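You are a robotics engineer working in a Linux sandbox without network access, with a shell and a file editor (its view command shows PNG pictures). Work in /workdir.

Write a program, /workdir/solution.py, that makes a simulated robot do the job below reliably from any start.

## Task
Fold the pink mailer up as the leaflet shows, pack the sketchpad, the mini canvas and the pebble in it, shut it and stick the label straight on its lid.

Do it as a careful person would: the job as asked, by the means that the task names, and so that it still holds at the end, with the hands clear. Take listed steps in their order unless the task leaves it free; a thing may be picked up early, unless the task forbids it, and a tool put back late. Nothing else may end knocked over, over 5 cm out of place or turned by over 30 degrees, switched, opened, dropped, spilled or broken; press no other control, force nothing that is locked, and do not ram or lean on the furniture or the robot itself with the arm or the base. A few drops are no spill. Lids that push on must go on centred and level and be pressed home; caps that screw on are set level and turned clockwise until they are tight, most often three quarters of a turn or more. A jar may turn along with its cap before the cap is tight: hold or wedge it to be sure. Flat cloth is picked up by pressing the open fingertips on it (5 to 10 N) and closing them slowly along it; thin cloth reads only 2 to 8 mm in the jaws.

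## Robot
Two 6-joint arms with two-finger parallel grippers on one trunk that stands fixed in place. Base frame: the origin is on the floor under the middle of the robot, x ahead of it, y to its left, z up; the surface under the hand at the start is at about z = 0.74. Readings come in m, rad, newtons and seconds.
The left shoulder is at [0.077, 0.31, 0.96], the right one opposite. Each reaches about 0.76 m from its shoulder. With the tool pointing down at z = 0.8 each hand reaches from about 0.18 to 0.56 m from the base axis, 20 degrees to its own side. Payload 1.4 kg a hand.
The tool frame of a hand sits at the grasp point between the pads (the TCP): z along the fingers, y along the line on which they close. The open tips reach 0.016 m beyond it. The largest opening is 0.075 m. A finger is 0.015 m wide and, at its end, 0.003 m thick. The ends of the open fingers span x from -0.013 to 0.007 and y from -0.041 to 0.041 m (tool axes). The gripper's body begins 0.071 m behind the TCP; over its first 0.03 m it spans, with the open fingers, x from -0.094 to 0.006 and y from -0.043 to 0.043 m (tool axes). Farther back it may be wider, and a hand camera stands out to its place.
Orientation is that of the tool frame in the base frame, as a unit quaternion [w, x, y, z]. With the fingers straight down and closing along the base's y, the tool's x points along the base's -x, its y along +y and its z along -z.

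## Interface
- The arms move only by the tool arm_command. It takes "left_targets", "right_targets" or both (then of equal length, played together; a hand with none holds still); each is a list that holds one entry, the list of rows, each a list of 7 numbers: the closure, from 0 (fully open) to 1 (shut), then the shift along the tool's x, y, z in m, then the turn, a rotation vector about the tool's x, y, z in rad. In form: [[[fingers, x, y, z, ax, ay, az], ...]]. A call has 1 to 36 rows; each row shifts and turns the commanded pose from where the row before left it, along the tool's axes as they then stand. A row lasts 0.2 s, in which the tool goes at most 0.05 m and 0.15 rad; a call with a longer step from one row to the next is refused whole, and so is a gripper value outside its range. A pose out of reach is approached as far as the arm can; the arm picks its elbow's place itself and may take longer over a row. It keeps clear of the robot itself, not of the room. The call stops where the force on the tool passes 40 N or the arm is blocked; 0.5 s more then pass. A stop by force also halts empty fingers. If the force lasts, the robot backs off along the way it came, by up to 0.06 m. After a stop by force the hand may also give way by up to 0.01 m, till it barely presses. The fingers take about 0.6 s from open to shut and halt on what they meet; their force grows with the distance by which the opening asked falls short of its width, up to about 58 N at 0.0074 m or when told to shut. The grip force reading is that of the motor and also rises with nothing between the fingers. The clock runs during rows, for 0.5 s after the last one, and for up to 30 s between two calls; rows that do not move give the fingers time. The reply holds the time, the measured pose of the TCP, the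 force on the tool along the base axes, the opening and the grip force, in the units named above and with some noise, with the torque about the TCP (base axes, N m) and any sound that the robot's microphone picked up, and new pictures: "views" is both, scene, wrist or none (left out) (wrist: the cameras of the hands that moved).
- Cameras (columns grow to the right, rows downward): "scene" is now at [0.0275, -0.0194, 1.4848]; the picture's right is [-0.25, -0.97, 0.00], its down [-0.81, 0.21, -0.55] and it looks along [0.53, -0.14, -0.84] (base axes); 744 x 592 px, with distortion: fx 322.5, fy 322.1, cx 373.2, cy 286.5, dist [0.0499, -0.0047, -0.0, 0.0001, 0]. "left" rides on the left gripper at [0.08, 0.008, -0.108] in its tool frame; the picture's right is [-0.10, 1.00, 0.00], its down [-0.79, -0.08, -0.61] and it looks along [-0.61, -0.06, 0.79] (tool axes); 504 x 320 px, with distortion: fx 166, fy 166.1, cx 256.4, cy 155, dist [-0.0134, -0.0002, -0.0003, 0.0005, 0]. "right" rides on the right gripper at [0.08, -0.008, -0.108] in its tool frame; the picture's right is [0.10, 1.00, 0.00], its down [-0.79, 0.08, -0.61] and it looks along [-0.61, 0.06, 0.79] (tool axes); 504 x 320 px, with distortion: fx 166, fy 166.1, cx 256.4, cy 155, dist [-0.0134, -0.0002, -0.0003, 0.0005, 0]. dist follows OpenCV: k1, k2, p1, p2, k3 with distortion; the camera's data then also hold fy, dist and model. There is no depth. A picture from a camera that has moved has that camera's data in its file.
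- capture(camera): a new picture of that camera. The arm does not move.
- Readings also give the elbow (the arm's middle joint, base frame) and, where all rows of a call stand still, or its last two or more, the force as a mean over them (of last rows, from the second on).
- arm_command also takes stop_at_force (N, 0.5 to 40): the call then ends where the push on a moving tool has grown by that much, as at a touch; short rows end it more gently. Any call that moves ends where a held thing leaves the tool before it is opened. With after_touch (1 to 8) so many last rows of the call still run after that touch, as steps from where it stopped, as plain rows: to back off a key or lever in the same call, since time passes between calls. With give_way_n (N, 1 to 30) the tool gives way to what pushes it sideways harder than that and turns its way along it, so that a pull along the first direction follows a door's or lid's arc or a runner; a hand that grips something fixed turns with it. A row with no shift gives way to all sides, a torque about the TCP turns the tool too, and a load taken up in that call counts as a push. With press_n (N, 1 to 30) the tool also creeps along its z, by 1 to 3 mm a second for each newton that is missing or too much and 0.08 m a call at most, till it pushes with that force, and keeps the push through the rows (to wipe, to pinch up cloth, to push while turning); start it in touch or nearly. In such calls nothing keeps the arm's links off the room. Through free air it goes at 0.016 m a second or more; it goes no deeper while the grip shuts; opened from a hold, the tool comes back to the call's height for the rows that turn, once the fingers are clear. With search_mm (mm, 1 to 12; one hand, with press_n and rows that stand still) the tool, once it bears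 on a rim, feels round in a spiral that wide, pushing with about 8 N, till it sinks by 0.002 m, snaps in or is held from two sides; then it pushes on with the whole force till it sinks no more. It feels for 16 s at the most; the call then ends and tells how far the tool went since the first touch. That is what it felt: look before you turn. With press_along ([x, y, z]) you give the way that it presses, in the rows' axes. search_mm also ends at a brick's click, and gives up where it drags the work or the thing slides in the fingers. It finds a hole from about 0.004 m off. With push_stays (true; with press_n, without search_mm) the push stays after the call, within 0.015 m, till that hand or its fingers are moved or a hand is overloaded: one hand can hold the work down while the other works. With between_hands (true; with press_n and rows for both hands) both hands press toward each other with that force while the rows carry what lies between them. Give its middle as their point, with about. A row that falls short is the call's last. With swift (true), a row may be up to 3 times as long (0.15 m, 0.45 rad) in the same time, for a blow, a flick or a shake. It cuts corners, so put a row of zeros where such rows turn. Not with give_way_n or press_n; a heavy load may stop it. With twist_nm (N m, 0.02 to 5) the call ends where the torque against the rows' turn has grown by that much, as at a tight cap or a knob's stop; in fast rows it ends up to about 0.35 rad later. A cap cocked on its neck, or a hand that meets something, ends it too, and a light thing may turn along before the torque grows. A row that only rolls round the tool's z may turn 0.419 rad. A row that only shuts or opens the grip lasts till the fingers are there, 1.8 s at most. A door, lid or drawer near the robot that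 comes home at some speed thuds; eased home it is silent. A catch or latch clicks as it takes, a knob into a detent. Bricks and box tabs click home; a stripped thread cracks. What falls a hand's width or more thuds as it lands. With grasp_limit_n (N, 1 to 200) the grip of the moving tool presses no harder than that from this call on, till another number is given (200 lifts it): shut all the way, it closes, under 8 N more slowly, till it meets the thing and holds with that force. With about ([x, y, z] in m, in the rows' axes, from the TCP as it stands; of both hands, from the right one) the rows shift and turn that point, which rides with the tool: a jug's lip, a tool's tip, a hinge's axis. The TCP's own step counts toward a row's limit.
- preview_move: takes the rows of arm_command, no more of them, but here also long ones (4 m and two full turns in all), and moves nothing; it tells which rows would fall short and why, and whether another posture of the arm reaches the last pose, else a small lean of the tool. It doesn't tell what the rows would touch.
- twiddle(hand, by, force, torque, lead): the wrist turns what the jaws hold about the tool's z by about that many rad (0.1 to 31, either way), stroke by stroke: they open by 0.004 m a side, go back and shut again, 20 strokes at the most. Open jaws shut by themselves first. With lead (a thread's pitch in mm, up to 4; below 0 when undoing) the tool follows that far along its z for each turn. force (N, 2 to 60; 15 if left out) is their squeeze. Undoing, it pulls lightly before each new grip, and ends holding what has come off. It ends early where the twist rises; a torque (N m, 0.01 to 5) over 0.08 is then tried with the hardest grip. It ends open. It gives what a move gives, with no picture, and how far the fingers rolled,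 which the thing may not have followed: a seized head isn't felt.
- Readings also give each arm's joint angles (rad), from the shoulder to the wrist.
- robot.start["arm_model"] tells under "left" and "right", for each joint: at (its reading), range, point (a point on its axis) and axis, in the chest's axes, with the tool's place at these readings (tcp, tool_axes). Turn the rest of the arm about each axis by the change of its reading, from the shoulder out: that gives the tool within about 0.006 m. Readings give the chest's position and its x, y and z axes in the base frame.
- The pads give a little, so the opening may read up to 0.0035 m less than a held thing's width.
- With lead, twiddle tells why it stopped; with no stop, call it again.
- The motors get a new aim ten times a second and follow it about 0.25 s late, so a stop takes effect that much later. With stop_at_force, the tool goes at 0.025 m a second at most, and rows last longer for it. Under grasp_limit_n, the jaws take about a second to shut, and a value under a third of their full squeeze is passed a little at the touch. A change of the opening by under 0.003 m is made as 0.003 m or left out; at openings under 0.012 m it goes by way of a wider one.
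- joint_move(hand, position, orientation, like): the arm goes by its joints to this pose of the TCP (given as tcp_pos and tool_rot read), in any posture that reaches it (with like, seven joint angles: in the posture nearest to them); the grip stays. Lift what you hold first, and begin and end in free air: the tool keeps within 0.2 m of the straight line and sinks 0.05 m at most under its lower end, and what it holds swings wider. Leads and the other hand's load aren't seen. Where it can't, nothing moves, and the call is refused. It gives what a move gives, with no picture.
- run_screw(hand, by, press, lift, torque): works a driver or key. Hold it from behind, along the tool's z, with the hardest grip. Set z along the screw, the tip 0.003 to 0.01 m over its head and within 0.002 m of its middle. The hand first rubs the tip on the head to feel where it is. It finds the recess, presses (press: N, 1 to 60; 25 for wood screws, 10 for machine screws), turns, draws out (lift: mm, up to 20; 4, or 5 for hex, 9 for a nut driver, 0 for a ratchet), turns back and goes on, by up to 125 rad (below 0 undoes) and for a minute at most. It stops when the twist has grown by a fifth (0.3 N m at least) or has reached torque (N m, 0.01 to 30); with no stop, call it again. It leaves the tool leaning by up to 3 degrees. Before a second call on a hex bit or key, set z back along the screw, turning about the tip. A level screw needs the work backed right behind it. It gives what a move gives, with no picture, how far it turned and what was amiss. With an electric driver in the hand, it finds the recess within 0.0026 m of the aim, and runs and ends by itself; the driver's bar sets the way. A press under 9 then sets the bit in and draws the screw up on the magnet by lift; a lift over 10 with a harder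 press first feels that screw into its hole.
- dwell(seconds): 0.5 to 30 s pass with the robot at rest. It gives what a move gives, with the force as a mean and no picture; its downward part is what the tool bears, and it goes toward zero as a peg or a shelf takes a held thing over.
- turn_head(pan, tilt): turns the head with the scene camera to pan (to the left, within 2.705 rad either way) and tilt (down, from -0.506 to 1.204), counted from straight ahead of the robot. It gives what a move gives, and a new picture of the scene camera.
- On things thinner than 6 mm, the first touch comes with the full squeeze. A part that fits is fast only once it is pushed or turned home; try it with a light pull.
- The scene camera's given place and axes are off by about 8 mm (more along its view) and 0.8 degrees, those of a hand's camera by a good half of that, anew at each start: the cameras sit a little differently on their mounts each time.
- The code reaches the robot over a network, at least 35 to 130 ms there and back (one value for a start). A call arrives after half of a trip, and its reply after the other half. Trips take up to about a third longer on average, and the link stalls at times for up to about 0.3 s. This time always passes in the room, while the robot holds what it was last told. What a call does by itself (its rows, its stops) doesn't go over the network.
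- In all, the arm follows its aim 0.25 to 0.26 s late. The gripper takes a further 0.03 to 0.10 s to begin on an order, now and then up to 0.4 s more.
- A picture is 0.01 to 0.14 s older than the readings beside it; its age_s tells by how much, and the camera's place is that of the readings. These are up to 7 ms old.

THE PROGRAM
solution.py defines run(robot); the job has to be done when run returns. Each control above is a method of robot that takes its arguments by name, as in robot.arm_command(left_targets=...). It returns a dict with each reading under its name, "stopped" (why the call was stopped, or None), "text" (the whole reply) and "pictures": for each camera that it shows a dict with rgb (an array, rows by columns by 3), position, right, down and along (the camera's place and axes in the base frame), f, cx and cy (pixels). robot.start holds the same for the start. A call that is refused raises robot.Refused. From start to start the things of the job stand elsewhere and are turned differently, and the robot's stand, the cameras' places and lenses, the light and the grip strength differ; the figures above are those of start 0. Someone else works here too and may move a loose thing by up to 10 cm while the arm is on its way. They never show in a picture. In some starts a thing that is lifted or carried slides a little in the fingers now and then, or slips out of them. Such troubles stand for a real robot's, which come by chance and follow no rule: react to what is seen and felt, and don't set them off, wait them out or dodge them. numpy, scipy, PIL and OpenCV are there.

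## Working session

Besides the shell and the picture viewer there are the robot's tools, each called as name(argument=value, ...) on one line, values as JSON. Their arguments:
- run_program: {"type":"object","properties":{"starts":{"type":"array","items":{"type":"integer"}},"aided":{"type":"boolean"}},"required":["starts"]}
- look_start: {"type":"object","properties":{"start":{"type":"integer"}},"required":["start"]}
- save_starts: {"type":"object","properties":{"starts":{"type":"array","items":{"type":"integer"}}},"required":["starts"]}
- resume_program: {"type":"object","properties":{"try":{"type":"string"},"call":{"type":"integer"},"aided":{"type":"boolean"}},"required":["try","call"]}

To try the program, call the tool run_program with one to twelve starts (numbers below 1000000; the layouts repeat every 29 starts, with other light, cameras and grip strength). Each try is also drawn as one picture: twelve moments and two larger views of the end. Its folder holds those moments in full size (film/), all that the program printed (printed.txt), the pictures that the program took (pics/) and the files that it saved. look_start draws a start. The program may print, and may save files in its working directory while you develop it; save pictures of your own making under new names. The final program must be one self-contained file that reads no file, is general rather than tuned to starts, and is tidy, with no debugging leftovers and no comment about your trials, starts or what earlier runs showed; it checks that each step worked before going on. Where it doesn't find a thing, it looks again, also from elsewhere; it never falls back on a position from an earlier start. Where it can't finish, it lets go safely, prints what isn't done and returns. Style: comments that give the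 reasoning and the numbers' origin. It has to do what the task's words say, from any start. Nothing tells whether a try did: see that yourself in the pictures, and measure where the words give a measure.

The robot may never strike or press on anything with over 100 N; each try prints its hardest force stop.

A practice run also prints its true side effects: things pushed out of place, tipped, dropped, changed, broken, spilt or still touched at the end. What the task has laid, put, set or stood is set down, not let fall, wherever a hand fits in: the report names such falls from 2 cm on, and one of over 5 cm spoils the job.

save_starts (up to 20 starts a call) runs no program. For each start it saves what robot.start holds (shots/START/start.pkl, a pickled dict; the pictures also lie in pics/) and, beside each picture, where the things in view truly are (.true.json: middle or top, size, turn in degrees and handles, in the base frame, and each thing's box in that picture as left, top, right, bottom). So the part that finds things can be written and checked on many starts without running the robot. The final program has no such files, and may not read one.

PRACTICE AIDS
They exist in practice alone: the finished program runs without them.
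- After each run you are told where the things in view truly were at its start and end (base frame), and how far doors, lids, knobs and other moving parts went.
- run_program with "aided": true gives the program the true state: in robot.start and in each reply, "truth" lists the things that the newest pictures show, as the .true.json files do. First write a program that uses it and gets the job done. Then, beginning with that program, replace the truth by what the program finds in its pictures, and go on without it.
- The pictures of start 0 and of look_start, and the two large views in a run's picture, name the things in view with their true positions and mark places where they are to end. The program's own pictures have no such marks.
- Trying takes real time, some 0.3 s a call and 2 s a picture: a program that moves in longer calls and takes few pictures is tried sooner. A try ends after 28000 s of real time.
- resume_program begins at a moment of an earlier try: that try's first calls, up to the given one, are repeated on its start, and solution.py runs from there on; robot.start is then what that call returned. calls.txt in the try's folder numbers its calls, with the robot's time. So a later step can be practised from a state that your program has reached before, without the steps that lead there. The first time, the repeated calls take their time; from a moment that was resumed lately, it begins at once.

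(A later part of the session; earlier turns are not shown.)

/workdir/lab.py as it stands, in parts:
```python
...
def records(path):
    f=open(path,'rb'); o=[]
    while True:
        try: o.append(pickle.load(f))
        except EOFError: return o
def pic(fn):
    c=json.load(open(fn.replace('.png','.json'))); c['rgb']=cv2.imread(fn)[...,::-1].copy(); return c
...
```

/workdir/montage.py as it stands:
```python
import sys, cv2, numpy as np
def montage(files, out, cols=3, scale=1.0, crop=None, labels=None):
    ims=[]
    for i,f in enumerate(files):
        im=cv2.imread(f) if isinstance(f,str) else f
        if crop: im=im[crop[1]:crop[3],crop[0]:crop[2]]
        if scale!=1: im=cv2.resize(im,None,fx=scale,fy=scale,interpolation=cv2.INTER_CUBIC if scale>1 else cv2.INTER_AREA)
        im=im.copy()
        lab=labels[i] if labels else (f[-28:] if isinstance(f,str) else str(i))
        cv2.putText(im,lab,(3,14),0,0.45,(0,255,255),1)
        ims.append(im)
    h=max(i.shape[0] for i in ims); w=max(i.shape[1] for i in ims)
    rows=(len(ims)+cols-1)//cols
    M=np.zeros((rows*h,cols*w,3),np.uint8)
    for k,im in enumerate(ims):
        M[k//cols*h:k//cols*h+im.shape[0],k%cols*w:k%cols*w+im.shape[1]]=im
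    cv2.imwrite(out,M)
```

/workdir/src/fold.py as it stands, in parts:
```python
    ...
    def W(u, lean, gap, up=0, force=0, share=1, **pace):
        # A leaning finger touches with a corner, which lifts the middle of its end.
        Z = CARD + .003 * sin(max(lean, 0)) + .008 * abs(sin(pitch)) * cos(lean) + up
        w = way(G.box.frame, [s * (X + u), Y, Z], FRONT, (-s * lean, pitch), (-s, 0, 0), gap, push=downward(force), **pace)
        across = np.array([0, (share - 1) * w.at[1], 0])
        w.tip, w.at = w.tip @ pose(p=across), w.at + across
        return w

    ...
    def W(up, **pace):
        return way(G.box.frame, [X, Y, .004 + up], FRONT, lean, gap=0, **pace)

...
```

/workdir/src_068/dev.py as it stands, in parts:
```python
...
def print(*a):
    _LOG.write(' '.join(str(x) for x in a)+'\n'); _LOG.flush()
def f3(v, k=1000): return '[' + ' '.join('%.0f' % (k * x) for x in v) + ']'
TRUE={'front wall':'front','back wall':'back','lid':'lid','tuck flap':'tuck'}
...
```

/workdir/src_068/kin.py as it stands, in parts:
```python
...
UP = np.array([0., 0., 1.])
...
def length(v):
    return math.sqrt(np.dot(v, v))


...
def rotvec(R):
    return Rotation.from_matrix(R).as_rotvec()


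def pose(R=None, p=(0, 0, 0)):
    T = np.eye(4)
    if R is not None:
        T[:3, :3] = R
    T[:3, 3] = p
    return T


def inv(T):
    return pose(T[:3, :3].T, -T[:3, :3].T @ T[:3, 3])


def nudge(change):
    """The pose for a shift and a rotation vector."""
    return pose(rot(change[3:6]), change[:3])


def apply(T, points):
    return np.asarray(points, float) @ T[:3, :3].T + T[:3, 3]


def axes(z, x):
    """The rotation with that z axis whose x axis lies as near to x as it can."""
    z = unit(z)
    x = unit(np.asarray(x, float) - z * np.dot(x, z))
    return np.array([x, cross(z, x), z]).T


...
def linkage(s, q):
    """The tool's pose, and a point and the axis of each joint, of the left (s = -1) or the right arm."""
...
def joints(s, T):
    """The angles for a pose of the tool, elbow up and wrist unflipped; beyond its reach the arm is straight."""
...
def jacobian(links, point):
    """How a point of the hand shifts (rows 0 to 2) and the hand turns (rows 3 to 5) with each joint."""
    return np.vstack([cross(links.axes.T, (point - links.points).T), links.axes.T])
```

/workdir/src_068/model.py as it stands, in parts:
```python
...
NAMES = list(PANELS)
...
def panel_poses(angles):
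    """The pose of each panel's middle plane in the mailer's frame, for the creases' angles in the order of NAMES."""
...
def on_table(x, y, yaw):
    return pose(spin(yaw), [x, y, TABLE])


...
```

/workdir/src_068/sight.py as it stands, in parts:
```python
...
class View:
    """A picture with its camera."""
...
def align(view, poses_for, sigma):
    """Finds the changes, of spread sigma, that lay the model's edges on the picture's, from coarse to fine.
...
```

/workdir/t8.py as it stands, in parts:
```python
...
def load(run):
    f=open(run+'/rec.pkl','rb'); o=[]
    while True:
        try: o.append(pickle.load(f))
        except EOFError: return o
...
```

```bash
cd /workdir; cat src/sight.py
```

```text
# ---------------------------------------------------------------------------------------------------------- pictures

PINK, GREEN = .07, -.045         # limits of View.hue, which is about 0.13 on the card and -0.09 on the table


class View:
    """A picture with its camera."""

    def __init__(self, picture):
        self.pose = pose(axes(picture['along'], picture['right']), picture['position'])
        self.focal = np.array([picture['f'], picture.get('fy', picture['f'])])
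        self.centre = np.array([picture['cx'], picture['cy']])
        self.distortion = picture.get('dist', (0, 0))
        self.rgb = cv2.GaussianBlur(np.asarray(picture['rgb'], np.float32), (0, 0), .8)
        self.grey = self.rgb.mean(axis=2)
        self.magenta = self.rgb[..., 0] + self.rgb[..., 2] - 2 * self.rgb[..., 1]
        self.hue = self.magenta / (3 * self.grey + 20)

    def stretch(self, p):
        r = (p * p).sum(axis=-1, keepdims=True)
        return 1 + self.distortion[0] * r + self.distortion[1] * r * r

    def pixels(self, points):
        """Where points, given in the camera's frame, show in the picture."""
        p = np.clip(points[..., :2] / np.maximum(points[..., 2:], .01), -2.5, 2.5)
        return self.centre + self.focal * p * self.stretch(p)

    def rays(self, uv):
        p = seen = (np.asarray(uv, float) - self.centre) / self.focal
        for _ in range(5):
            p = seen / self.stretch(p)
        return np.concatenate([p, np.ones_like(p[..., :1])], axis=-1)

    @staticmethod
    def sample(image, uv):
        uv = uv.astype(np.float32)
        return cv2.remap(image, uv[..., 0], uv[..., 1], cv2.INTER_LINEAR, borderMode=cv2.BORDER_REPLICATE)

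    def holds(self, uv):
        return ((uv > 3) & (uv < np.array(self.grey.shape[::-1]) - 4)).all(axis=-1)

    def chart(self, frame, half, cell):
        """A square grid about the origin of the frame's XY plane, and where its points show in the picture."""
        grid = square_grid(half, cell)
        return grid, self.pixels(apply(inv(self.pose) @ frame, np.pad(grid, ((0, 0), (0, 0), (0, 1)))))


def square_grid(half, cell):
    line = cell * np.arange(-round(half / cell), round(half / cell) + 1)
    return np.dstack(np.meshgrid(line, line))


# ------------------------------------------------------------------------------------ laying the model on a picture

def edge_samples(step=.004):
    """Points along all cut edges: their panel, their place on the flat blank and the normal that leaves the card."""
    panel, place, normal = [], [], []
    for i, name in enumerate(NAMES):
        slot = name == 'base'
        for chain in SLOTS if slot else PANELS[name][3]:
            chain = np.array(chain) / 1000
            for a, b in zip(chain, chain[1:]):
                n = unit([b[1] - a[1], a[0] - b[0]])
                if inside(((a + b) / 2 + .001 * n)[None], chain if slot else OUTLINES[i])[0] != slot:
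                    n = -n
                for p in np.linspace(a, b, round(length(b - a) / step - .2) + 2)[1:-1]:
                    panel.append(i)
                    place.append([*p, 0])
                    normal.append([*n, 0])
    return np.array(panel), np.array(place), np.array(normal)


EDGE_PANEL, EDGE_PLACE, EDGE_NORMAL = edge_samples()

Fit = collections.namedtuple('Fit', 'change doubt hits misses')


def each(poses, points):
    return np.einsum('nij,nj->ni', poses[:, :3, :3], points) + poses[:, :3, 3]


def normals(along):
    """Unit vectors square to these directions in a picture."""
    return along[:, ::-1] * [1, -1] / (np.linalg.norm(along, axis=1, keepdims=True) + 1e-9)


def first_hit(poses, rays):
    """How far along each ray from the camera the nearest panel lies (poses in the camera's frame)."""
    depth = np.full(len(rays), np.inf)
    for T, outline in zip(poses, OUTLINES):
        t = T[:3, 3] @ T[:3, 2] / (rays @ T[:3, 2] + 1e-12)
        P = (t[:, None] * rays - T[:3, 3]) @ T[:3, :2]
        hit = (t > .02) & (t < depth) & (P >= outline.min(axis=0)).all(axis=1) & (P <= outline.max(axis=0)).all(axis=1)
        hit[hit] = inside(P[hit], outline)
        depth[hit] = t[hit]
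    return depth


def edges_in_view(view, poses):
    """The samples that should show as a border of pink: their indices, places on the near face and normals in the picture.

    Pink ends where the table lies behind an edge and, less surely, at a slot and where the card's brown cut side shows.
    Also returns which samples are of the first kind.
    """
    T = poses[EDGE_PANEL]
    sight = each(T, EDGE_PLACE)
    facing = -(T[:, :3, 2] * sight).sum(axis=1) / np.linalg.norm(sight, axis=1)
    place = EDGE_PLACE + np.sign(facing)[:, None] * [0, 0, CARD / 2]
    P = each(T, place)
    uv = view.pixels(P)
    along = view.pixels(each(T, place + .001 * np.cross(EDGE_NORMAL, UP))) - uv
    across = view.pixels(each(T, place + .001 * EDGE_NORMAL)) - uv
    normal = normals(along)
    normal *= np.sign((normal * across).sum(axis=1, keepdims=True))
    free = first_hit(poses, P / P[:, 2:]) > P[:, 2] - .002
    outline = np.isinf(first_hit(poses, view.rays(uv + 2 * normal)))
    cut_shows = ((view.pixels(each(T, 2 * EDGE_PLACE - place)) - uv) * normal).sum(axis=1) > 1.2
    for s in (-1, 1):
        # An inner wall that is home fills the slots beside it.
        foot = apply(inv(poses[0]) @ poses[NAMES.index(('inner', s))], [s * .2252, 0, 0])
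        free &= ~((EDGE_PANEL == 0) & (abs(EDGE_PLACE[:, 0] - foot[0]) < .015) & (foot[2] < .015))
    keep = np.flatnonzero((P[:, 2] > .04) & view.holds(uv) & free & (outline | cut_shows | (EDGE_PANEL == 0)) & (abs(facing) > .08))
    return keep, place[keep], normal[keep], outline[keep]


def borders(view, uv, normal, reach):
    """How far along each normal (px) the nearest place lies where pink ends; nan if there is none within reach."""
    offsets = np.arange(-reach - 2, reach + 2.5, .5)
    line = uv[:, None] + offsets[:, None] * normal[:, None]
    magenta, hue = view.sample(view.magenta, line), view.sample(view.hue, line)
    fall = magenta[:, 2:-6] - magenta[:, 6:-2]
    before, after = hue[:, :-8], np.minimum(hue[:, 6:-2], hue[:, 8:])
    peak = np.zeros_like(fall, bool)
    peak[:, 1:-1] = (fall[:, 1:-1] >= fall[:, :-2]) & (fall[:, 1:-1] > fall[:, 2:])
    good = peak & (before > PINK) & (after < .62 * before) & (fall > 8) & view.holds(line[:, 4:-4])
    best = np.where(good, abs(offsets[4:-4]), np.inf).argmin(axis=1).clip(1, fall.shape[1] - 2)
    rows = np.arange(len(uv))
    a, b, c = (fall[rows, best + k] for k in (-1, 0, 1))
    return np.where(good[rows, best], offsets[4 + best] + .25 * (a - c) / np.minimum(a - 2 * b + c, -1e-6), np.nan)


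def align(view, poses_for, sigma):
    """Finds the changes, of spread sigma, that lay the model's edges on the picture's, from coarse to fine.

    poses_for(changes) gives the panels' poses in the camera's frame.
    """
    x, count = np.zeros(len(sigma)), len(sigma)
    for reach in (28, 28, 20, 14, 9, 6, 4, 3):
        keep, place, normal, outline = edges_in_view(view, poses_for(x))
        if len(keep) < 20:
            return Fit(x, np.diag(sigma ** 2), 0, 0)

        def image(x):
            return view.pixels(each(poses_for(x)[EDGE_PANEL[keep]], place))

        uv = image(x)
        gap = borders(view, uv, normal, reach)
        seen = np.isfinite(gap)
        J = np.column_stack([100 * ((image(x + .01 * d) - uv) * normal).sum(axis=1) for d in np.diag(sigma)])[seen]
        step, scale = np.zeros(count), reach / 2
        for _ in range(6):
            weight = 1 / (1 + ((gap[seen] - J @ step) / scale) ** 2) ** 2 / (4 * scale ** 2 + 1)
            H = J.T @ (weight[:, None] * J) + np.eye(count)
            step = np.linalg.solve(H, J.T @ (weight * gap[seen]) - x / sigma)
            scale = max(.8 * scale, .7)
        x = x + step * sigma
    hits = np.zeros(len(keep), bool)
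    hits[seen] = abs(gap[seen] - J @ step) < 1.3
    # Where neither pink nor the green table lies on the card's side of an edge, an arm hides it.
    hue = view.sample(view.hue, (image(x) - 1.5 * normal)[None])[0]
    misses = (~hits & ((hue > PINK) | (hue < GREEN))) * np.where(outline, 1, .3)
    INFO[hits.sum(), misses.sum()] = image(x), hits, misses  #dev
    return Fit(x, np.linalg.inv(H) * np.outer(sigma, sigma), hits.sum(), misses.sum())


def cover(view, poses):
    """Pink pixels less green ones within the model's silhouette."""
    mask = np.zeros(view.hue.shape, np.uint8)
    for T, outline in zip(poses, OUTLINES):
        ring = view.pixels(around(outline, .02) @ T[:3, :2].T + T[:3, 3])
        cv2.fillPoly(mask, [np.round(4 * ring).astype(np.int32)], 1, shift=2)
    hue = view.hue[mask > 0]
    return (hue > PINK).sum() - (hue < GREEN).sum()


def snap(view, picture, image, outward, spread, reaches, lead=(0, 0)):
    """Finds the changes, of that spread, that lay an outline where a picture's value falls most steeply.

    image(changes) gives the outline's pixels. The search goes along their normals, at first from `lead` beside them.
    Also returns the share of the outline that has found an edge.
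    """
    x, lead = np.zeros(len(spread)), np.asarray(lead)
    for reach in reaches:
        uv, offsets = image(x), np.arange(-reach, reach + .05, .1)
        line = (uv + lead)[:, None] + offsets[:, None] * outward[:, None]
        fall = view.sample(picture, line - .7 * outward[:, None]) - view.sample(picture, line + .7 * outward[:, None])
        gap = offsets[fall.argmax(axis=1)]
        weight = (fall.max(axis=1) > 6) * view.holds(uv) / (1 + (2.5 * gap / reach) ** 2) ** 2
        J = np.column_stack([100 * ((image(x + .01 * d) - uv) * outward).sum(axis=1) for d in np.diag(spread)])
        x = x + spread * np.linalg.solve(J.T @ (weight[:, None] * J) + np.eye(len(x)), J.T @ (weight * (gap + outward @ lead)) - x / spread)
        lead = np.zeros(2)
    return x, (weight > .5).mean()


# A finger's last 20 mm as its camera sees it: x, distance from the pad's plane, z (mm), and the samples on each stretch.
FINGER = np.array([(-20, .7, -1), (-4, .3, 14.5), (6.5, .25, 16), (6.5, 3.1, 16), (6.5, 6.8, -4)]) / 1000
FINGER_SAMPLES = (8, 5, 3, 10)


def mount_error(view, tool, opening):
    """The shift of a camera on its hand that lays the fingers' outline on its picture; None if that doesn't show well."""
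    place, along = [], []
    for side in (-1, 1):
        points = FINGER * [1, side, 1] + [0, side * opening / 2, 0]
        for a, b, count in zip(points, points[1:], FINGER_SAMPLES):
            place += [a + u * (b - a) for u in (np.arange(count) + .5) / count]
            along += [side * unit(b - a)] * count
    place, along, to_camera = np.array(place), np.array(along), inv(view.pose) @ tool

    def image(shift):
        return view.pixels(apply(to_camera, place - shift))

    normal = normals(image(-.001 * along) - image(0))
    # A coarse search over shifts of the picture comes first, since the mount may be off by more than a fingertip's width.
    light, shifts = np.log(view.grey + 10), square_grid(10, .5).reshape(-1, 2)
    uv = image(0) + shifts[:, None]
    coarse = shifts[np.minimum(view.sample(light, uv + normal) - view.sample(light, uv - normal), .3).sum(axis=1).argmax()]
    shift, share = snap(view, -view.grey, image, normal, np.full(3, .016), [2.5] * 4, coarse)
    return shift if share > .9 else None


def take_picture(G, arm, towards=None):
    """A view from a hand, or (arm None) from the head turned towards a place, with the camera where it really is.

    Also returns the pose of what carries the camera, and the camera's mount on that.
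    """
    if arm is None:
        x, y = towards[:2]
        tilt = min(1.15, math.atan2(1.48 - TABLE, math.hypot(x, y)))
        view = View(G.call('turn_head', pan=math.atan2(y, x), tilt=tilt)['pictures']['scene'])
        carrier, mount = view.pose @ G.head_error, np.eye(4)
    else:
        view = View(G.call('capture', camera=arm.side)['pictures'][arm.side])
        read = view.pose @ inv(arm.mount)
        if arm.opening > .03 and len(arm.mount_errors) < 5 and not arm.load:
            error = mount_error(view, read, arm.opening)
            arm.mount_errors += [] if error is None else [error]
        carrier = read @ inv(linkage(arm.s, arm.q).tool) @ arm.tcp
        mount = pose(p=np.median(arm.mount_errors or [np.zeros(3)], axis=0)) @ arm.mount
    view.pose = carrier @ mount
    return view, carrier, mount


def fit_mailer(box, view, carrier, mount, root, loose, guesses):
    """Fits the carrier's error and the mailer's place (together root times the first nine changes), and the angles.

    loose gives the spread of the angles that are in doubt. Of the guesses for them, the one that fits best wins.
    """
    sigma = np.r_[np.ones(9), [loose.get(name, .1 if name == 'base' else 1.5) for name in NAMES]]
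    results = []
    for guess in guesses:
        angles = np.array([guess.get(name, box.angle[name]) for name in NAMES], float)
        folded = functools.lru_cache(maxsize=4)(lambda change: panel_poses(angles + change))

        def poses_for(x):
            change = root @ x[:9]
            return inv(carrier @ nudge(change) @ mount) @ on_table(*box.place + change[6:]) @ folded(tuple(x[9:]))

        fit = align(view, poses_for, sigma)
        score = fit.hits - fit.misses + cover(view, poses_for(fit.change)) / 15
        results.append((score, fit, angles + fit.change[9:]))
    return max(results, key=lambda result: result[0])[1:]


# What the pictures keep up to date, by its spread at the start: for each arm the joints' offsets and what these leave
# unexplained at the hand, the head camera's error, and the mailer's place. The hand's part wanders between pictures.
DOUBT = np.array(([.02] * 3 + [.04] * 3 + [.003] * 3 + [.012] * 3) * 2 + [.008] * 3 + [.015] * 3 + [.02, .02, 5])
WANDER = np.array([.001] * 3 + [.004] * 3)


def sight(G, arm, slide=.004, loose=None, guesses=({},), picture=None):
    """One step of a Kalman filter: a picture of the mailer corrects the robot's errors, the place and the angles.

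    slide is how far the mailer may have moved since the last one. Returns whether the model could be laid on it.
    """
    if G.rehearsing:
        return True
    if FAKE: return True  #dev
    view, carrier, mount = picture or take_picture(G, arm, G.box.place)
    J, noise = np.zeros((9, len(DOUBT))), np.zeros(len(DOUBT))
    J[6:, 30:], noise[30:] = np.eye(3), (slide, slide, 400 * slide)
    if arm:
        k = 12 * G.arms.index(arm)
        J[:6, k:k + 6] = np.kron(np.eye(2), carrier[:3, :3].T) @ jacobian(linkage(arm.s, arm.q + arm.offsets), carrier[:3, 3])
        J[:6, k + 6:k + 12], noise[k + 6:k + 12] = np.eye(6), WANDER
    else:
        J[:6, 24:30] = np.eye(6)
    G.doubt = G.doubt + np.diag(noise ** 2)
    best = None
    for widen in (0, 4):
        doubt = G.doubt + np.diag((widen * noise) ** 2)
        root = np.linalg.cholesky(J @ doubt @ J.T)
        fit, angles = fit_mailer(G.box, view, carrier, mount, root, loose or {}, guesses)
        if best is None or fit.hits - fit.misses > best[0].hits - best[0].misses + 10:
            best = fit, angles, doubt, root
        if fit.hits > 4 * fit.misses:
            break
    fit, angles, doubt, root = best
    good = fit.hits > max(50, 2 * fit.misses)
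    if good:
        gain = doubt @ J.T @ np.linalg.inv(root.T)
        change = gain @ fit.change[:9]
        G.doubt = doubt - gain @ (np.eye(9) - fit.doubt[:9, :9]) @ gain.T
        G.left.correct(change[:12])
        G.right.correct(change[12:24])
        G.head_error = G.head_error @ nudge(change[24:30])
        G.box.place = G.box.place + change[30:]
        G.box.bend(dict(zip(NAMES, angles)))
    trace_look(G, arm, view, fit, loose or {}, good, root @ fit.change[:9])  #dev
    return good


def look(G, arm, slide=.004, loose=None, guesses=({},)):
    if not sight(G, arm, slide, loose, guesses):
        raise Trouble('the mailer is not as it was thought to be')


def check(G, arm, slide=.004):
    """Looks how the last move has left the creases; a rehearsal takes it that they are as they should be."""
    box = G.box
    box.bend(box.guesses[0])
    look(G, arm, slide, box.loose, box.guesses)
    box.expect({})
```

```bash
cd /workdir; ls runs/069_start9/pics | head -8; ls runs/069_start9/pics | wc -l; cat > an5.py <<'E'
from lab import *
import multiprocessing as mp
def one(run):
    recs=records(run+'/rec.pkl'); tr={}; out=[]; marks=records(run+'/marks.pkl'); arms={a['side']:a for a in marks[-1]['arms']}
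    looks={int(f[-7:-4]) for f in glob.glob(run+'/look*.jpg')}
    files=sorted(glob.glob(run+'/pics/*.png')); k=0; idx={}
    for f in files: idx.setdefault(os.path.basename(f)[4:-4],[]).append(f)
    cnt={c:0 for c in idx}; q={}
    for n,c,kw,d in recs:
        for t in d.get('truth') or []: tr[t['name']]=t
        for s in('left','right'):
            if s+'_joint angles' in d: q[s]=np.delete(d[s+'_joint angles'],2)
        for cam,p in d['pictures'].items():
            f=idx[cam][cnt[cam]] if cnt[cam]<len(idx[cam]) else None; cnt[cam]+=1
            if f is None or cam=='scene' or n not in looks: continue
            P=pic(f)
            if length(np.array(P['position'])-p['position'])>.002: print('mismatch',f,n); continue
            view=View(dict(p,rgb=P['rgb'])); a=arms[cam]; m=tr['pink mailer']
            if m['centre'][2]>.743: continue
            ang={TRUE[k[12:]]:t['now'] for k,t in tr.items() if k[12:] in TRUE and 'now' in t}
            fresh={TRUE[t['name'][12:]] for t in d['truth'] if t['name'][12:] in TRUE}
            angles=np.array([ang.get(x,0) for x in NAMES],float)
            read=view.pose@inv(a['mount']); mount=pose(p=np.median(a['mount_errors'],axis=0))@a['mount']
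            M=on_table(*m['centre'][:2],m['yaw']); sig=np.r_[[.012]*3,[.05]*3,[.1 if x=='base' else .3 if x in fresh else 2 for x in NAMES]]
            folded=functools.lru_cache(maxsize=4)(lambda ch: panel_poses(angles+ch))
            fit=align(view,lambda x: inv(read@nudge(x)@mount)@M@folded(tuple(x[6:])),sig)
            if fit.hits>120 and fit.hits>3*fit.misses: out.append((n,cam,q[cam],read,fit.change[:6],fit.doubt[:6,:6],mount))
    return run,out
if __name__=='__main__':
    with mp.Pool(6) as p: res=dict(p.map(one,sorted(glob.glob('runs/069_*'))))
    pickle.dump(res,open('errs.pkl','wb'))
    for n,cam,q,read,e,D,_ in res['runs/069_start9']: print(n,cam[0],f3(read[:3,3]),'base',f3(read[:3,:3]@e[:3]),f3(read[:3,:3]@e[3:],57.3),'tool',f3(e[:3]),f3(e[3:],57.3),'sd',f3(np.sqrt(np.diag(D))[:3]))
E
time python3 an5.py; python3 - <<'E'
from lab import *
for m in records('runs/069_start9/marks.pkl')[1:14:2]:
    a=m['arms'][1]; print(m['n'],f3(a['offsets'],573),f3(a['rest'][:3,3]),f3(rotvec(a['rest'][:3,:3]),573),f3(np.median(a['mount_errors'],axis=0)))
E
```

```text
000_left.json
000_left.png
000_right.json
000_right.png
000_scene.json
000_scene.png
007_scene.json
007_scene.png
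154
7 l [402 -67 946] base [5 5 -5] [3 0 -2] tool [-5 7 2] [-3 1 2] sd [2 2 1]
10 r [402 -272 945] base [-3 -5 1] [2 9 1] tool [3 -5 -1] [-2 9 -1] sd [2 2 1]
14 r [358 -382 834] base [1 12 -3] [5 8 2] tool [7 10 2] [2 10 -2] sd [1 1 1]
20 r [349 -385 835] base [1 15 -5] [5 8 1] tool [10 12 4] [2 10 -1] sd [1 0 1]
46 r [477 -344 854] base [-2 4 -22] [2 10 3] tool [15 -0 16] [4 9 -5] sd [1 1 1]
53 r [343 -102 862] base [1 -26 -12] [-4 10 2] tool [1 -27 10] [4 10 -2] sd [1 1 1]
55 r [412 2 841] base [3 -32 -6] [-5 9 2] tool [-3 -33 4] [5 9 -2] sd [1 1 1]
63 r [541 -339 854] base [-7 3 -11] [2 10 2] tool [10 3 8] [-3 10 -1] sd [1 1 1]
74 r [545 -307 846] base [-8 -0 -15] [2 10 2] tool [12 0 12] [-3 10 -1] sd [1 1 1]
76 r [375 -354 839] base [-4 10 -5] [3 8 1] tool [5 10 4] [-3 8 -1] sd [1 1 1]
87 r [369 -313 837] base [-4 4 -6] [2 9 1] tool [5 4 5] [-2 9 -1] sd [1 1 1]
89 r [522 -85 852] base [-4 -24 -13] [-3 10 1] tool [7 -25 10] [2 10 -2] sd [1 1 1]
100 r [527 -122 845] base [-7 -20 -14] [-2 10 2] tool [11 -20 11] [1 10 -3] sd [1 1 1]
104 l [422 17 849] base [3 3 -8] [3 0 -1] tool [-2 7 5] [-2 1 1] sd [1 1 2]
110 r [536 -314 869] base [-6 3 -13] [2 10 3] tool [10 4 11] [-3 10 -2] sd [1 1 1]
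115 r [548 -228 867] base [-8 -8 -16] [0 10 2] tool [13 -8 12] [-1 10 -2] sd [1 1 1]
118 l [401 45 877] base [3 5 -5] [3 1 -1] tool [-2 7 3] [-3 1 2] sd [2 1 2]
125 l [402 14 882] base [5 6 -4] [4 1 -2] tool [-3 7 5] [-2 1 4] sd [1 1 2]
128 r [365 -245 864] base [-2 -8 -9] [-0 10 1] tool [5 -8 9] [-0 10 -1] sd [1 1 1]
134 r [372 -245 817] base [-3 -6 -17] [-0 10 2] tool [9 -6 14] [-1 10 -2] sd [0 1 1]
140 r [389 -248 878] base [-3 -6 -9] [0 10 2] tool [5 -6 8] [-1 10 -2] sd [1 2 1]
142 r [560 -245 865] base [-11 -4 -13] [0 10 2] tool [15 -4 9] [-1 10 -2] sd [1 1 1]
147 r [453 -322 866] base [-3 3 -14] [2 10 2] tool [8 -1 12] [4 9 -3] sd [1 1 1]
152 r [453 -326 861] base [-5 4 -10] [2 9 2] tool [8 -0 8] [3 8 -2] sd [1 1 1]
176 r [394 -333 945] base [2 9 -2] [4 8 1] tool [-2 9 5] [-4 8 1] sd [1 1 1]
177 r [394 -333 945] base [2 10 -2] [4 8 1] tool [-2 9 5] [-4 8 1] sd [1 1 1]
179 r [424 -296 878] base [-4 -1 -12] [2 10 2] tool [5 -4 10] [4 9 -3] sd [1 1 1]
184 r [440 -273 878] base [-3 -4 -12] [1 10 2] tool [3 -7 11] [5 9 -3] sd [1 1 1]
189 r [436 -278 875] base [-4 -2 -10] [1 9 2] tool [4 -5 9] [4 8 -2] sd [2 1 1]
216 r [433 -323 947] base [-1 7 -4] [4 8 1] tool [1 6 5] [-4 8 2] sd [1 1 1]
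217 r [433 -323 947] base [-1 7 -3] [4 8 1] tool [1 6 5] [-4 8 2] sd [1 1 1]
219 r [482 -288 879] base [-5 -3 -10] [2 10 2] tool [6 -5 9] [3 10 -2] sd [1 1 1]
224 r [443 -302 879] base [-5 -1 -12] [2 10 1] tool [7 -5 10] [4 9 -2] sd [1 1 1]
229 r [447 -303 877] base [-6 0 -11] [2 9 1] tool [8 -5 9] [4 8 -2] sd [2 1 1]
256 r [423 -335 948] base [-1 8 -2] [4 8 1] tool [1 7 4] [-4 8 2] sd [1 1 1]
257 r [423 -335 948] base [-1 8 -2] [4 8 1] tool [1 7 4] [-4 8 2] sd [1 1 1]
262 r [470 -305 881] base [-6 0 -9] [2 10 1] tool [7 -4 8] [3 10 -1] sd [1 1 1]
270 l [480 -107 853] base [6 4 -6] [4 0 -2] tool [2 7 6] [-1 2 3] sd [1 0 1]
275 r [360 -238 873] base [-1 -13 -21] [-1 10 2] tool [18 -1 17] [-8 5 -0] sd [0 1 1]
12 [-2 8 6 55 -10 -7] [-1 -0 -1] [-1 7 -1] [-0 0 -1]
33 [-14 3 12 74 -25 -13] [-3 1 3] [9 -1 -2] [-0 0 -1]
61 [-16 -3 19 80 -24 -11] [-3 1 5] [5 -1 -4] [-0 0 -1]
87 [-16 1 16 85 -23 -11] [-3 1 3] [-2 -2 -4] [-0 0 -1]
107 [-20 2 13 87 -24 -13] [-2 -1 4] [0 -1 -2] [-0 0 -1]
140 [-23 4 7 92 -24 -14] [-2 -1 5] [1 -0 -2] [-0 0 -1]
177 [-23 5 6 91 -24 -15] [-5 -3 3] [3 -3 -3] [-0 0 -1]
real	0m26.481s
user	0m50.781s
sys	0m0.563s
```

```bash
cd /workdir; cat > an6.py <<'E'
from lab import *
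from scipy.optimize import least_squares
res=pickle.load(open('errs.pkl','rb'))
def model(s,q,x):
    dq=x[:6].copy()
    if len(x)>15:
        L=linkage(s,q); J=jacobian(L,apply(L.tool,[-.02,0,-.09])); dq+=x[15]*(-J[2]*[0,1,1,0,0,0])+x[16]*(-J[2]*[0,0,0,1,1,1])
    return pose(p=x[6:9])@linkage(s,q+dq).tool@nudge(x[9:15])
for run,obs in res.items():
  for side,s in(('left',-1),('right',1)):
    O=[o for o in obs if o[1]==side]
    if len(O)<4: continue
    for nx,shift in ((15,.0001),(15,.03),(17,.03)):
        sig=np.r_[[.03]*3,[.08]*3,[shift]*3,[.002]*3,[.01]*3,.05,.1][:nx]
        def raw(x): 
            out=[]
            for n,_,q,read,e,D,_ in O:
                E=inv(linkage(s,q).tool@nudge(e))@model(s,q,x); out.append(np.r_[E[:3,3],rotvec(E[:3,:3])])
            return np.array(out)
        Ws=[np.linalg.cholesky(np.linalg.inv(o[5]+np.diag([.0007]*3+[.003]*3)**2)).T for o in O]
        f=lambda x: np.r_[np.concatenate([W@r for W,r in zip(Ws,raw(x*sig))]),x]
        r=least_squares(f,np.zeros(nx),loss='soft_l1',f_scale=2); x=r.x*sig; R=raw(x)
        print(run[9:],side[0],len(O),'rms',f3(np.sqrt((R**2).mean(0))*[1,1,1,.0573,.0573,.0573],10000),'q',f3(x[:6],573),'shift',f3(x[6:9]),'rest',f3(x[9:12]),f3(x[12:15],573),f3(x[15:]))
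        if shift>.01 and nx==15:
            q0=np.delete(records(run+'/rec.pkl')[0][3][side+'_joint angles'],2); print('      err at start pose',f3(model(s,q0,x)[:3,3]-linkage(s,q0).tool[:3,3]),'tcp',f3(linkage(s,q0).tool[:3,3]))
E
python3 an6.py
```

```text
start13 l 10 rms [14 9 17 3 3 2] q [-11 12 -7 25 -12 -38] shift [0 -0 0] rest [-5 -2 -0] [4 -2 2] []
start13 l 10 rms [12 8 19 3 4 2] q [-0 7 3 20 -10 -29] shift [12 4 0] rest [-1 -3 -2] [3 -5 2] []
      err at start pose [6 -3 -0] tcp [289 421 987]
start13 l 10 rms [10 9 19 3 3 2] q [-1 0 -0 20 -12 -30] shift [11 3 0] rest [-2 -2 -2] [2 -5 2] [20 44]
start13 r 35 rms [14 20 10 3 2 3] q [-3 -5 18 -29 -9 -36] shift [-0 0 0] rest [1 2 -6] [5 -1 -1] []
start13 r 35 rms [9 9 7 3 2 3] q [-4 1 4 -24 -9 -38] shift [-7 2 1] rest [-2 -0 -4] [5 1 -1] []
      err at start pose [3 1 1] tcp [341 -275 1002]
start13 r 35 rms [9 8 8 2 2 3] q [-4 -9 5 -24 -9 -38] shift [-7 2 1] rest [-2 -0 -2] [6 2 -1] [25 25]
start16 l 6 rms [11 11 6 3 2 2] q [-2 6 -5 7 6 -7] shift [0 -0 0] rest [-3 -1 -0] [-1 -4 1] []
start16 l 6 rms [11 10 5 3 3 2] q [1 2 -2 9 7 -6] shift [3 -1 -2] rest [-1 -1 -2] [-0 -6 1] []
      err at start pose [2 -2 1] tcp [267 457 963]
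start16 l 6 rms [11 11 6 2 2 2] q [0 5 -3 10 6 -6] shift [3 -1 -1] rest [-1 -1 -1] [-0 -6 1] [-7 42]
start16 r 33 rms [14 20 11 3 3 4] q [1 -3 17 -30 6 5] shift [-0 0 -0] rest [0 2 -6] [1 -4 -1] []
start16 r 33 rms [12 14 9 3 3 3] q [1 -1 6 -23 6 4] shift [-5 0 -3] rest [-1 1 -6] [-0 -3 -0] []
      err at start pose [2 3 -1] tcp [300 -145 987]
start16 r 33 rms [12 12 9 4 2 3] q [1 -12 9 -26 7 5] shift [-4 0 3] rest [-1 1 0] [-1 0 -0] [30 140]
start5 l 10 rms [11 10 16 3 4 2] q [14 -2 7 -25 23 -29] shift [-0 0 0] rest [0 -2 -4] [1 -6 2] []
start5 l 10 rms [5 8 13 3 3 2] q [7 3 0 -23 20 -35] shift [-8 -2 2] rest [-2 -2 -2] [1 -4 2] []
      err at start pose [4 -3 0] tcp [342 199 964]
start5 l 10 rms [5 8 13 2 3 2] q [7 4 -1 -24 20 -34] shift [-8 -2 4] rest [-2 -2 -1] [1 -3 2] [1 57]
start5 r 32 rms [9 12 7 2 3 3] q [3 4 -4 7 16 24] shift [0 -0 -0] rest [-3 0 -1] [-1 -3 0] []
start5 r 32 rms [8 12 7 2 3 3] q [4 2 -2 9 16 25] shift [2 -0 -2] rest [-2 1 -3] [-1 -4 -0] []
      err at start pose [4 -2 -1] tcp [268 -44 965]
start5 r 32 rms [7 11 7 2 3 3] q [4 -7 -0 7 16 25] shift [3 -0 -2] rest [-2 1 -1] [-0 -2 -0] [22 81]
start7 l 13 rms [23 14 16 4 4 3] q [-14 9 -17 41 -5 -3] shift [0 -0 0] rest [-3 -0 6] [3 -1 0] []
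start7 l 13 rms [9 11 15 3 4 3] q [-3 -1 3 31 -2 6] shift [15 0 -1] rest [0 -1 0] [2 -5 0] []
      err at start pose [4 -11 -1] tcp [217 511 964]
start7 l 13 rms [8 11 14 3 4 3] q [-4 -6 0 31 -2 5] shift [14 -1 -1] rest [0 -0 1] [2 -5 0] [19 33]
start7 r 34 rms [9 10 9 2 3 3] q [-4 2 4 -9 -13 -23] shift [0 -0 0] rest [-1 -0 -3] [3 -5 -0] []
start7 r 34 rms [9 10 9 2 3 3] q [-3 2 6 -11 -13 -22] shift [1 -0 1] rest [-1 -0 -2] [3 -5 -0] []
      err at start pose [1 1 0] tcp [273 -17 964]
start7 r 34 rms [9 9 9 2 2 3] q [-3 -8 7 -12 -13 -22] shift [1 0 1] rest [-1 -0 -1] [3 -4 -0] [25 41]
start8 l 14 rms [6 13 18 2 2 3] q [-2 -0 5 -9 -4 11] shift [-0 0 0] rest [1 1 -2] [3 2 -1] []
start8 l 14 rms [8 13 16 2 2 3] q [-3 3 5 -12 -5 11] shift [-2 1 2] rest [-0 0 -1] [2 2 -0] []
      err at start pose [1 0 -1] tcp [350 244 963]
start8 l 14 rms [7 13 15 2 2 3] q [-3 -4 3 -10 -6 10] shift [-2 0 0] rest [-1 1 -1] [1 2 -1] [18 -8]
start8 r 37 rms [14 18 9 2 2 4] q [1 4 1 6 10 -5] shift [0 0 -0] rest [-4 2 -1] [3 1 -1] []
start8 r 37 rms [9 11 7 3 2 4] q [2 -2 8 10 12 -5] shift [8 3 -3] rest [-2 -0 -3] [-0 -2 -0] []
      err at start pose [6 -5 -2] tcp [271 -43 992]
start8 r 37 rms [8 10 8 2 2 4] q [3 -17 13 7 13 -4] shift [10 3 -3] rest [-2 0 -2] [-0 0 -0] [32 18]
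start9 l 5 rms [19 8 14 3 2 4] q [-3 13 -16 26 3 -29] shift [0 -0 0] rest [-4 -1 1] [-4 -3 1] []
start9 l 5 rms [5 5 14 2 2 1] q [2 12 -2 23 10 -26] shift [9 -5 7] rest [-2 1 -0] [3 -7 -0] []
      err at start pose [5 4 4] tcp [307 134 999]
start9 l 5 rms [4 5 14 2 2 1] q [2 13 -1 23 10 -27] shift [9 -5 7] rest [-2 1 -1] [3 -7 -0] [-4 -24]
start9 r 34 rms [37 73 33 4 6 4] q [-14 38 -43 92 -33 -25] shift [6 0 -0] rest [-9 4 6] [12 7 -2] []
start9 r 34 rms [20 21 13 4 5 4] q [-2 3 -7 108 -27 -16] shift [39 -6 -14] rest [0 0 -2] [2 -7 -1] []
      err at start pose [0 -21 2] tcp [302 -141 961]
start9 r 34 rms [19 18 12 3 5 4] q [-2 -17 -7 106 -24 -15] shift [41 -6 -12] rest [0 1 2] [1 -4 -1] [50 163]
```

```bash
cd /workdir; cat > an7.py <<'E'
from lab import *
from scipy.optimize import least_squares
res=pickle.load(open('errs.pkl','rb'))
def model(s,q,x): return pose(p=x[6:9])@linkage(s,q+x[:6]).tool@nudge(x[9:15])
fits=[]
for run,obs in res.items():
  for side,s in(('left',-1),('right',1)):
    O=[o for o in obs if o[1]==side]
    sig=np.r_[[.008]*3,[.08]*3,[.03]*3,[.002]*3,[.008]*3]
    def raw(x): 
        out=[]
        for n,_,q,read,e,D,_ in O:
            E=inv(linkage(s,q).tool@nudge(e))@model(s,q,x); out.append(np.r_[E[:3,3],rotvec(E[:3,:3])])
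        return np.array(out)
    Ws=[np.linalg.cholesky(np.linalg.inv(o[5]+np.diag([.0007]*3+[.003]*3)**2)).T for o in O]
    f=lambda x: np.r_[np.concatenate([W@r for W,r in zip(Ws,raw(x*sig))]),x]
    x=least_squares(f,np.zeros(15),loss='soft_l1',f_scale=2).x*sig; fits.append((run,s,x))
def errs(p):
    out=[]
    for run,s,x in fits:
        q=joints(s,pose(axes(-UP,(-1,0,0)),[p[0],-s*p[1],p[2]])); out.append(model(s,q,x)[:3,3]-linkage(s,q).tool[:3,3])
    return np.array(out)
for z in (.8,.96):
  for x in (.3,.36,.42,.48):
    print(z,x,*['%.1f'%(1000*np.sqrt(((errs((x,y,z))-errs((x,y,z)).mean(0))**2).sum(1).mean())) for y in (.1,.15,.2,.25,.3,.35,.4)])
E=errs((.36,.3,.9)); print(f3(E.mean(0),1e4),f3(E.std(0),1e4)); print(np.round(E*1000).T)
X=np.array([f[2] for f in fits]); print(f3(X.mean(0),1e4),f3(X.std(0),1e4))
E
python3 an7.py; cat src/desk.py
```

```text
0.8 0.3 8.8 7.1 5.1 3.0 1.5 2.8 4.8
0.8 0.36 7.7 6.1 4.4 2.7 1.5 2.3 4.0
0.8 0.42 6.9 5.5 4.0 2.5 1.5 2.1 3.5
0.8 0.48 6.3 5.0 3.7 2.5 1.7 2.0 3.1
0.96 0.3 8.7 7.1 5.2 3.2 1.8 2.9 4.8
0.96 0.36 7.6 6.1 4.5 2.8 1.7 2.5 4.0
0.96 0.42 6.9 5.5 4.1 2.7 1.8 2.2 3.5
0.96 0.48 6.3 5.1 3.9 2.7 2.0 2.3 3.3
[14 -1 3] [12 4 10]
[[ 3.  2.  2.  2.  3.  2.  0.  2.  0.  1.  0. -1.]
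 [ 0. -0. -0.  0. -0. -1.  0. -0.  1. -0. -1. -1.]
 [-1.  1. -0. -0.  0.  1.  0. -0. -1. -0.  3.  1.]]
[-1 29 32 183 11 -194 56 -5 -17 -12 -4 -22 26 -60 3] [46 36 55 599 229 336 126 29 41 9 11 15 28 44 9]


# ---------------------------------------------------------------------------------------------- the table's top

BOARD = .006                     # the grey board under the feeder and the three things
LIGHT, WARM = (0, 1, 0), (1, -.5, -.5)       # measures: weights for the logs of red, green and blue, whose differences don't depend on the light

# Each thing's size, and the contrasts that tell it: (measure, zone, zone with less of it, by about how much). The rim is
# the band inside its outline, the ring the band outside, and the heart its middle, where each of them bears a picture.
Kind = collections.namedtuple('Kind', 'width depth height round contrasts')
KINDS = {'sketchpad': Kind(.052, .073, .016, False, [(WARM, 'ring', 'rim', .3), (WARM, 'heart', 'rim', .55)]),
         'mini canvas': Kind(.05, .05, .016, False, [(LIGHT, 'rim', 'ring', .45), (WARM, 'heart', 'rim', .2), (LIGHT, 'rim', 'heart', .2)]),
         'pebble': Kind(.052, .052, .012, True, [(LIGHT, 'ring', 'rim', .2), (WARM, 'rim', 'ring', .11), (WARM, 'heart', 'rim', .14)]),
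         'label': Kind(.06, .085, 0, False, [(LIGHT, 'rim', 'ring', .65), (LIGHT, 'heart', 'ring', .65)])}
GOODS = ('sketchpad', 'mini canvas', 'pebble')
LABEL_HEIGHT = .081              # on its feeder


def block(width, depth, low, high, centre=(0, 0), step=.012):
    """Points on an upright block's top and sides."""
    outline = rectangle(width, depth) + centre
    sides = [np.c_[around(outline, step), np.full(len(around(outline, step)), z)] for z in np.arange(low, high, 2 * step)]
    return np.vstack([spread_over(outline, step) + high * UP, *sides])


# In the label's frame, whose Y points into the feeder: the feeder's body and the lip over which the label stands out.
FEEDER = np.vstack([block(.12, .11, -.075, -.002, (0, .045)), block(.1, .009, -.004, -.002, (0, -.014))])


class Desk:
    """The table's outline, and what stands on it besides the mailer, as clouds of points to keep clear of."""

    def __init__(self):
        self.outline, self.board, self.things, self.clouds, self.points = None, None, {}, {}, np.zeros((0, 3))

    def heed(self, but=()):
        self.points = np.vstack([np.zeros((0, 3))] + [cloud for name, cloud in self.clouds.items() if name not in but])

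    def put(self, name, cloud):
        self.clouds = {**self.clouds, name: np.reshape(cloud, (-1, 3))}
        self.heed()

    def note(self, name, top):
        """Takes in the pose of a thing's top."""
        kind = KINDS[name]
        self.things = {**self.things, name: top}
        if name == 'label':
            self.put('feeder', apply(top, FEEDER))
        self.put(name, apply(top, block(kind.width, kind.depth, -kind.height, 0, step=.008)))

    def forget(self, name):
        self.things = {key: top for key, top in self.things.items() if key != name}
        self.put(name, [])

    def margin(self, point):
        """How far a point lies within the table's outline."""
        return cv2.pointPolygonTest(self.outline, (float(point[0]), float(point[1])), True)

    def level(self, point):
        on_board = self.board is None or (abs(apply(inv(self.board), point)[:2]) < (.08, .18)).all()
        return TABLE + BOARD * on_board


def zones(kind, turn, cell=.003, band=.007):
    """Kernels that take the mean over each zone of a thing that is turned by so many degrees."""
    grid = square_grid(math.hypot(kind.width, kind.depth) / 2 + 2 * band, cell)
    radius, (x, y) = np.linalg.norm(grid, axis=2), np.moveaxis(abs(grid @ spin(turn)[:2, :2]), 2, 0)
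    depth = kind.width / 2 - radius if kind.round else np.minimum(kind.width / 2 - x, kind.depth / 2 - y)
    masks = {'rim': band / 2 - abs(depth - band / 2), 'ring': band / 2 - abs(depth + band / 2), 'heart': .017 - radius}
    masks = {zone: np.clip(mask / cell + .5, 0, 1).astype(np.float32) for zone, mask in masks.items()}
    return {zone: mask / mask.sum() for zone, mask in masks.items()}


def match(view, kind, frame, reach, turn):
    """The pose in the frame's XY plane, within that reach and turn of the frame, where a thing's contrasts are strongest.

    Also returns the weakest of them there, as a share of its usual size.
    """
    grid, uv = view.chart(frame, reach + .07, .003)
    logs = np.log(view.sample(view.rgb, uv) + 10)
    allowed = (np.linalg.norm(grid, axis=2) <= reach) & view.holds(uv)
    best = -np.inf, frame, 0
    for angle in [0] if kind.round else np.arange(-turn, turn + 1, 7.5):
        kernel = zones(kind, angle)
        shares = np.array([cv2.filter2D(logs @ np.float32(measure), -1, kernel[more] - kernel[less]) / usual
                           for measure, more, less, usual in kind.contrasts])
        score = np.where(allowed, shares.min(axis=0) + .3 * shares[0], -np.inf)
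        at = np.unravel_index(score.argmax(), score.shape)
        if score[at] > best[0]:
            best = score[at], frame @ pose(spin(angle), [*grid[at], 0]), shares.min(axis=0)[at]
    return best[1:]


def refine(view, kind, top, rise=1e-6, tilt=1e-6):
    """Lays the outline of a thing's top on its edges. Its known size also tells its height and tilt, within those spreads."""
    outline = [polar(kind.width / 2, a) for a in range(0, 360, 10)] if kind.round else rectangle(kind.width, kind.depth)
    corners = np.pad(around(np.array(outline), .003), ((0, 0), (0, 1)))
    along = np.roll(corners, -1, axis=0) - corners
    place = corners + along / 2
    # Where a side of the thing shows, the edge of its top is no border against what lies around.
    keep = (cross(along.T, UP).T * (apply(inv(top), view.pose[:3, 3]) - place)).sum(axis=1) * kind.height <= 0
    place, along = place[keep], along[keep]

    def image(change, step=0):
        return view.pixels(apply(inv(view.pose) @ top @ nudge(change), place + step))

    measure, more, *_ = kind.contrasts[0]
    picture, still = view.rgb @ np.float32(measure) * (1 if more == 'rim' else -1), np.zeros(6)
    change, _ = snap(view, picture, image, -normals(image(still, along) - image(still)),
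                     np.array([.01, .01, rise, tilt, tilt, 1e-6 if kind.round else .15]), (5, 4, 3, 2, 2))
    return top @ nudge(change)


def find(view, name, frame, reach, turn=90, **spreads):
    """The pose of a thing's top, within that reach and turn of the frame and about in its plane; None if it isn't there."""
    top, share = match(view, KINDS[name], frame, reach, turn)
    top = refine(view, KINDS[name], top, **spreads)
    trace_find(view, name, top, share)  #dev
    return top if share > .45 else None


def table_chart(view, cell=.005):
    """The grid over all of the table that is within the arms' reach, and where its points show in the picture."""
    middle = np.array([.5, -.1])
    grid, uv = view.chart(pose(p=[*middle, TABLE]), .8, cell)
    return grid + middle, uv


def shadow(view, box, frame, cell):
    """The mailer's silhouette as the camera sees it against the table: polygons of points, in cells from its origin."""
    eye = view.pose[:3, 3]
    for T, outline in zip(frame @ panel_poses(box.angle.values()), OUTLINES):
        P = outline @ T[:3, :2].T + T[:3, 3]
        yield ((eye + (P - eye) * ((TABLE - eye[2]) / (P[:, 2:] - eye[2])) - frame[:3, 3])[:, :2] / cell)


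def locate(G, view, turn):
    """Searches the whole table for the mailer, turned by up to so many degrees from its last heading."""
    grid, uv = table_chart(view)
    hue, (x, y, yaw) = view.sample(view.hue, uv), G.box.place
    evidence = (np.where(hue > PINK, 1, np.where(hue < GREEN, -1, -.3)) * view.holds(uv)).astype(np.float32)
    results = []
    for heading in yaw + np.arange(-turn, turn + 1, 4):
        kernel = np.zeros((129, 129), np.float32)
        for polygon in shadow(view, G.box, on_table(x, y, heading), .005):
            cv2.fillPoly(kernel, [np.round(16 * (polygon + 64)).astype(np.int32)], 1, shift=4)
        # The card has to fill its silhouette, and also end there.
        score = cv2.filter2D(evidence, -1, 2 * kernel - cv2.dilate(kernel, np.ones((7, 7))), borderType=cv2.BORDER_CONSTANT)
        at = np.unravel_index(score.argmax(), score.shape)
        results.append((score[at], *grid[at], heading))
    G.box.place = np.array(max(results)[1:])
    G.doubt[30:, 30:] += np.diag([.015, .015, 4]) ** 2


def chart_table(G, view):
    """Takes the table's outline from its green, and all else within that outline for something to keep clear of."""
    grid, uv = table_chart(view)
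    rgb, hue = view.sample(view.rgb, uv), view.sample(view.hue, uv)
    logs = np.log(rgb + 10)
    tint = logs[..., (0, 2)] - logs[..., 1:2]
    greenish = (hue < GREEN) & (tint[..., 0] < 0) & view.holds(uv)
    green = greenish & (np.linalg.norm(tint - np.median(tint[greenish], axis=0), axis=2) < .17)

    def opened(mask, size):
        return cv2.morphologyEx(mask.astype(np.uint8), cv2.MORPH_OPEN, np.ones((size, size), np.uint8)) > 0

    def grown(mask, size):
        return cv2.dilate(mask.astype(np.uint8), np.ones((size, size), np.uint8)) > 0

    hull = cv2.convexHull(np.argwhere(opened(green, 5))[:, ::-1].astype(np.int32))[:, 0]
    G.desk.outline = grid[hull[:, 1], hull[:, 0]].astype(np.float32)
    table, card = np.zeros((2, *green.shape), np.uint8)
    cv2.fillConvexPoly(table, hull, 1)
    for polygon in shadow(view, G.box, G.box.frame, .005):
        cv2.fillPoly(card, [np.round(polygon + (G.box.place[:2] - grid[0, 0]) / .005).astype(np.int32)], 1)
    taken = opened(~green & ~grown(card, 7) & ~grown(table == 0, 7), 3)
    # The leaflet is the one large, pale thing, and it stands tall. Cloth and the like lie no higher than 5 cm.
    pale = rgb[..., 0] > 1.45 * np.median(rgb[green][:, 0])
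    leaflet = taken & grown(opened(grown(pale & taken, 11), 27), 5) & (grid[..., 0] > G.desk.outline[:, 0].min() + .35)
    board = taken & ~leaflet & (np.linalg.norm(grid - G.desk.board[:2, 3], axis=2) < .32)
    sparse = np.zeros_like(green)
    sparse[::3, ::3] = True
    for name, mask, heights in [('leaflet', leaflet, np.arange(0, .3, .04)), ('board', board, [BOARD]),
                                ('clutter', taken & ~leaflet & ~board, [0, .05])]:
        rim = mask & grown(~mask, 7) & sparse & (grid[..., 0] < .8)
        G.desk.put(name, [(*p, TABLE + z) for p in grid[rim] for z in heights])
    trace_chart(G, rgb, grid)  #dev


def find_on_table(G, view, name):
    """Searches the whole table for a thing; the label is told from its mirror image by the goods, which lie before it."""
    height = LABEL_HEIGHT if name == 'label' else BOARD + KINDS[name].height
    near, reach = (G.desk.board[:2, 3], .36) if G.desk.board is not None else ((.48, .08), .45)
    top = find(view, name, pose(p=[*near, TABLE + height]), reach)
    if top is not None and name == 'label':
        if apply(inv(top), np.median([G.desk.things[n][:3, 3] for n in GOODS], axis=0))[1] > 0:
            top = top @ pose(spin(180))
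    if top is not None:
        G.desk.note(name, top)
    return top is not None


def overview(G, arm, x, y, lean):
    G.jump(arm, way(pose(p=[x, y, TABLE]), [0, 0, .19], (-1, 0, 0), (0, lean), wait=1))
    sight(G, arm, .001)


def find_mailer(G, turn):
    """Finds the mailer with the head camera, the arms aside; if it doesn't show, the head looks elsewhere."""
    for arm in G.arms:
        G.park(arm)
    if FAKE: return fake_survey(G)  #dev
    for towards in (G.box.place, (.45, -.35), (.45, .05), (.3, -.15)):
        picture = take_picture(G, None, towards)
        locate(G, picture[0], turn)
        if sight(G, None, .001, G.box.loose, G.box.guesses, picture):
            return
    raise Trouble('the mailer is not to be seen')


def survey(G):
    """Finds the mailer, shows it to both hands, which ties their cameras to the head's, and charts the table."""
    find_mailer(G, 180)
    x, y, _ = G.box.place
    for arm in G.arms:
        G.do(overview, [(arm, x - dx, y - arm.s * dy, lean * -arm.s) for dy in (.05, .15, .25, .35) for dx in (0, .06)
                        for lean in (0, 25)])
    G.park(G.right)
    if FAKE: return  #dev
    for towards in ((.5, -.05), (.45, .2), (.35, 0)):
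        view, *_ = take_picture(G, None, towards)
        if all(find_on_table(G, view, name) for name in KINDS):
            G.desk.board = G.desk.things['label'] @ pose(p=[0, -.069, 0])
            return chart_table(G, view)
    raise Trouble('the label and the three things are not all to be seen')
```

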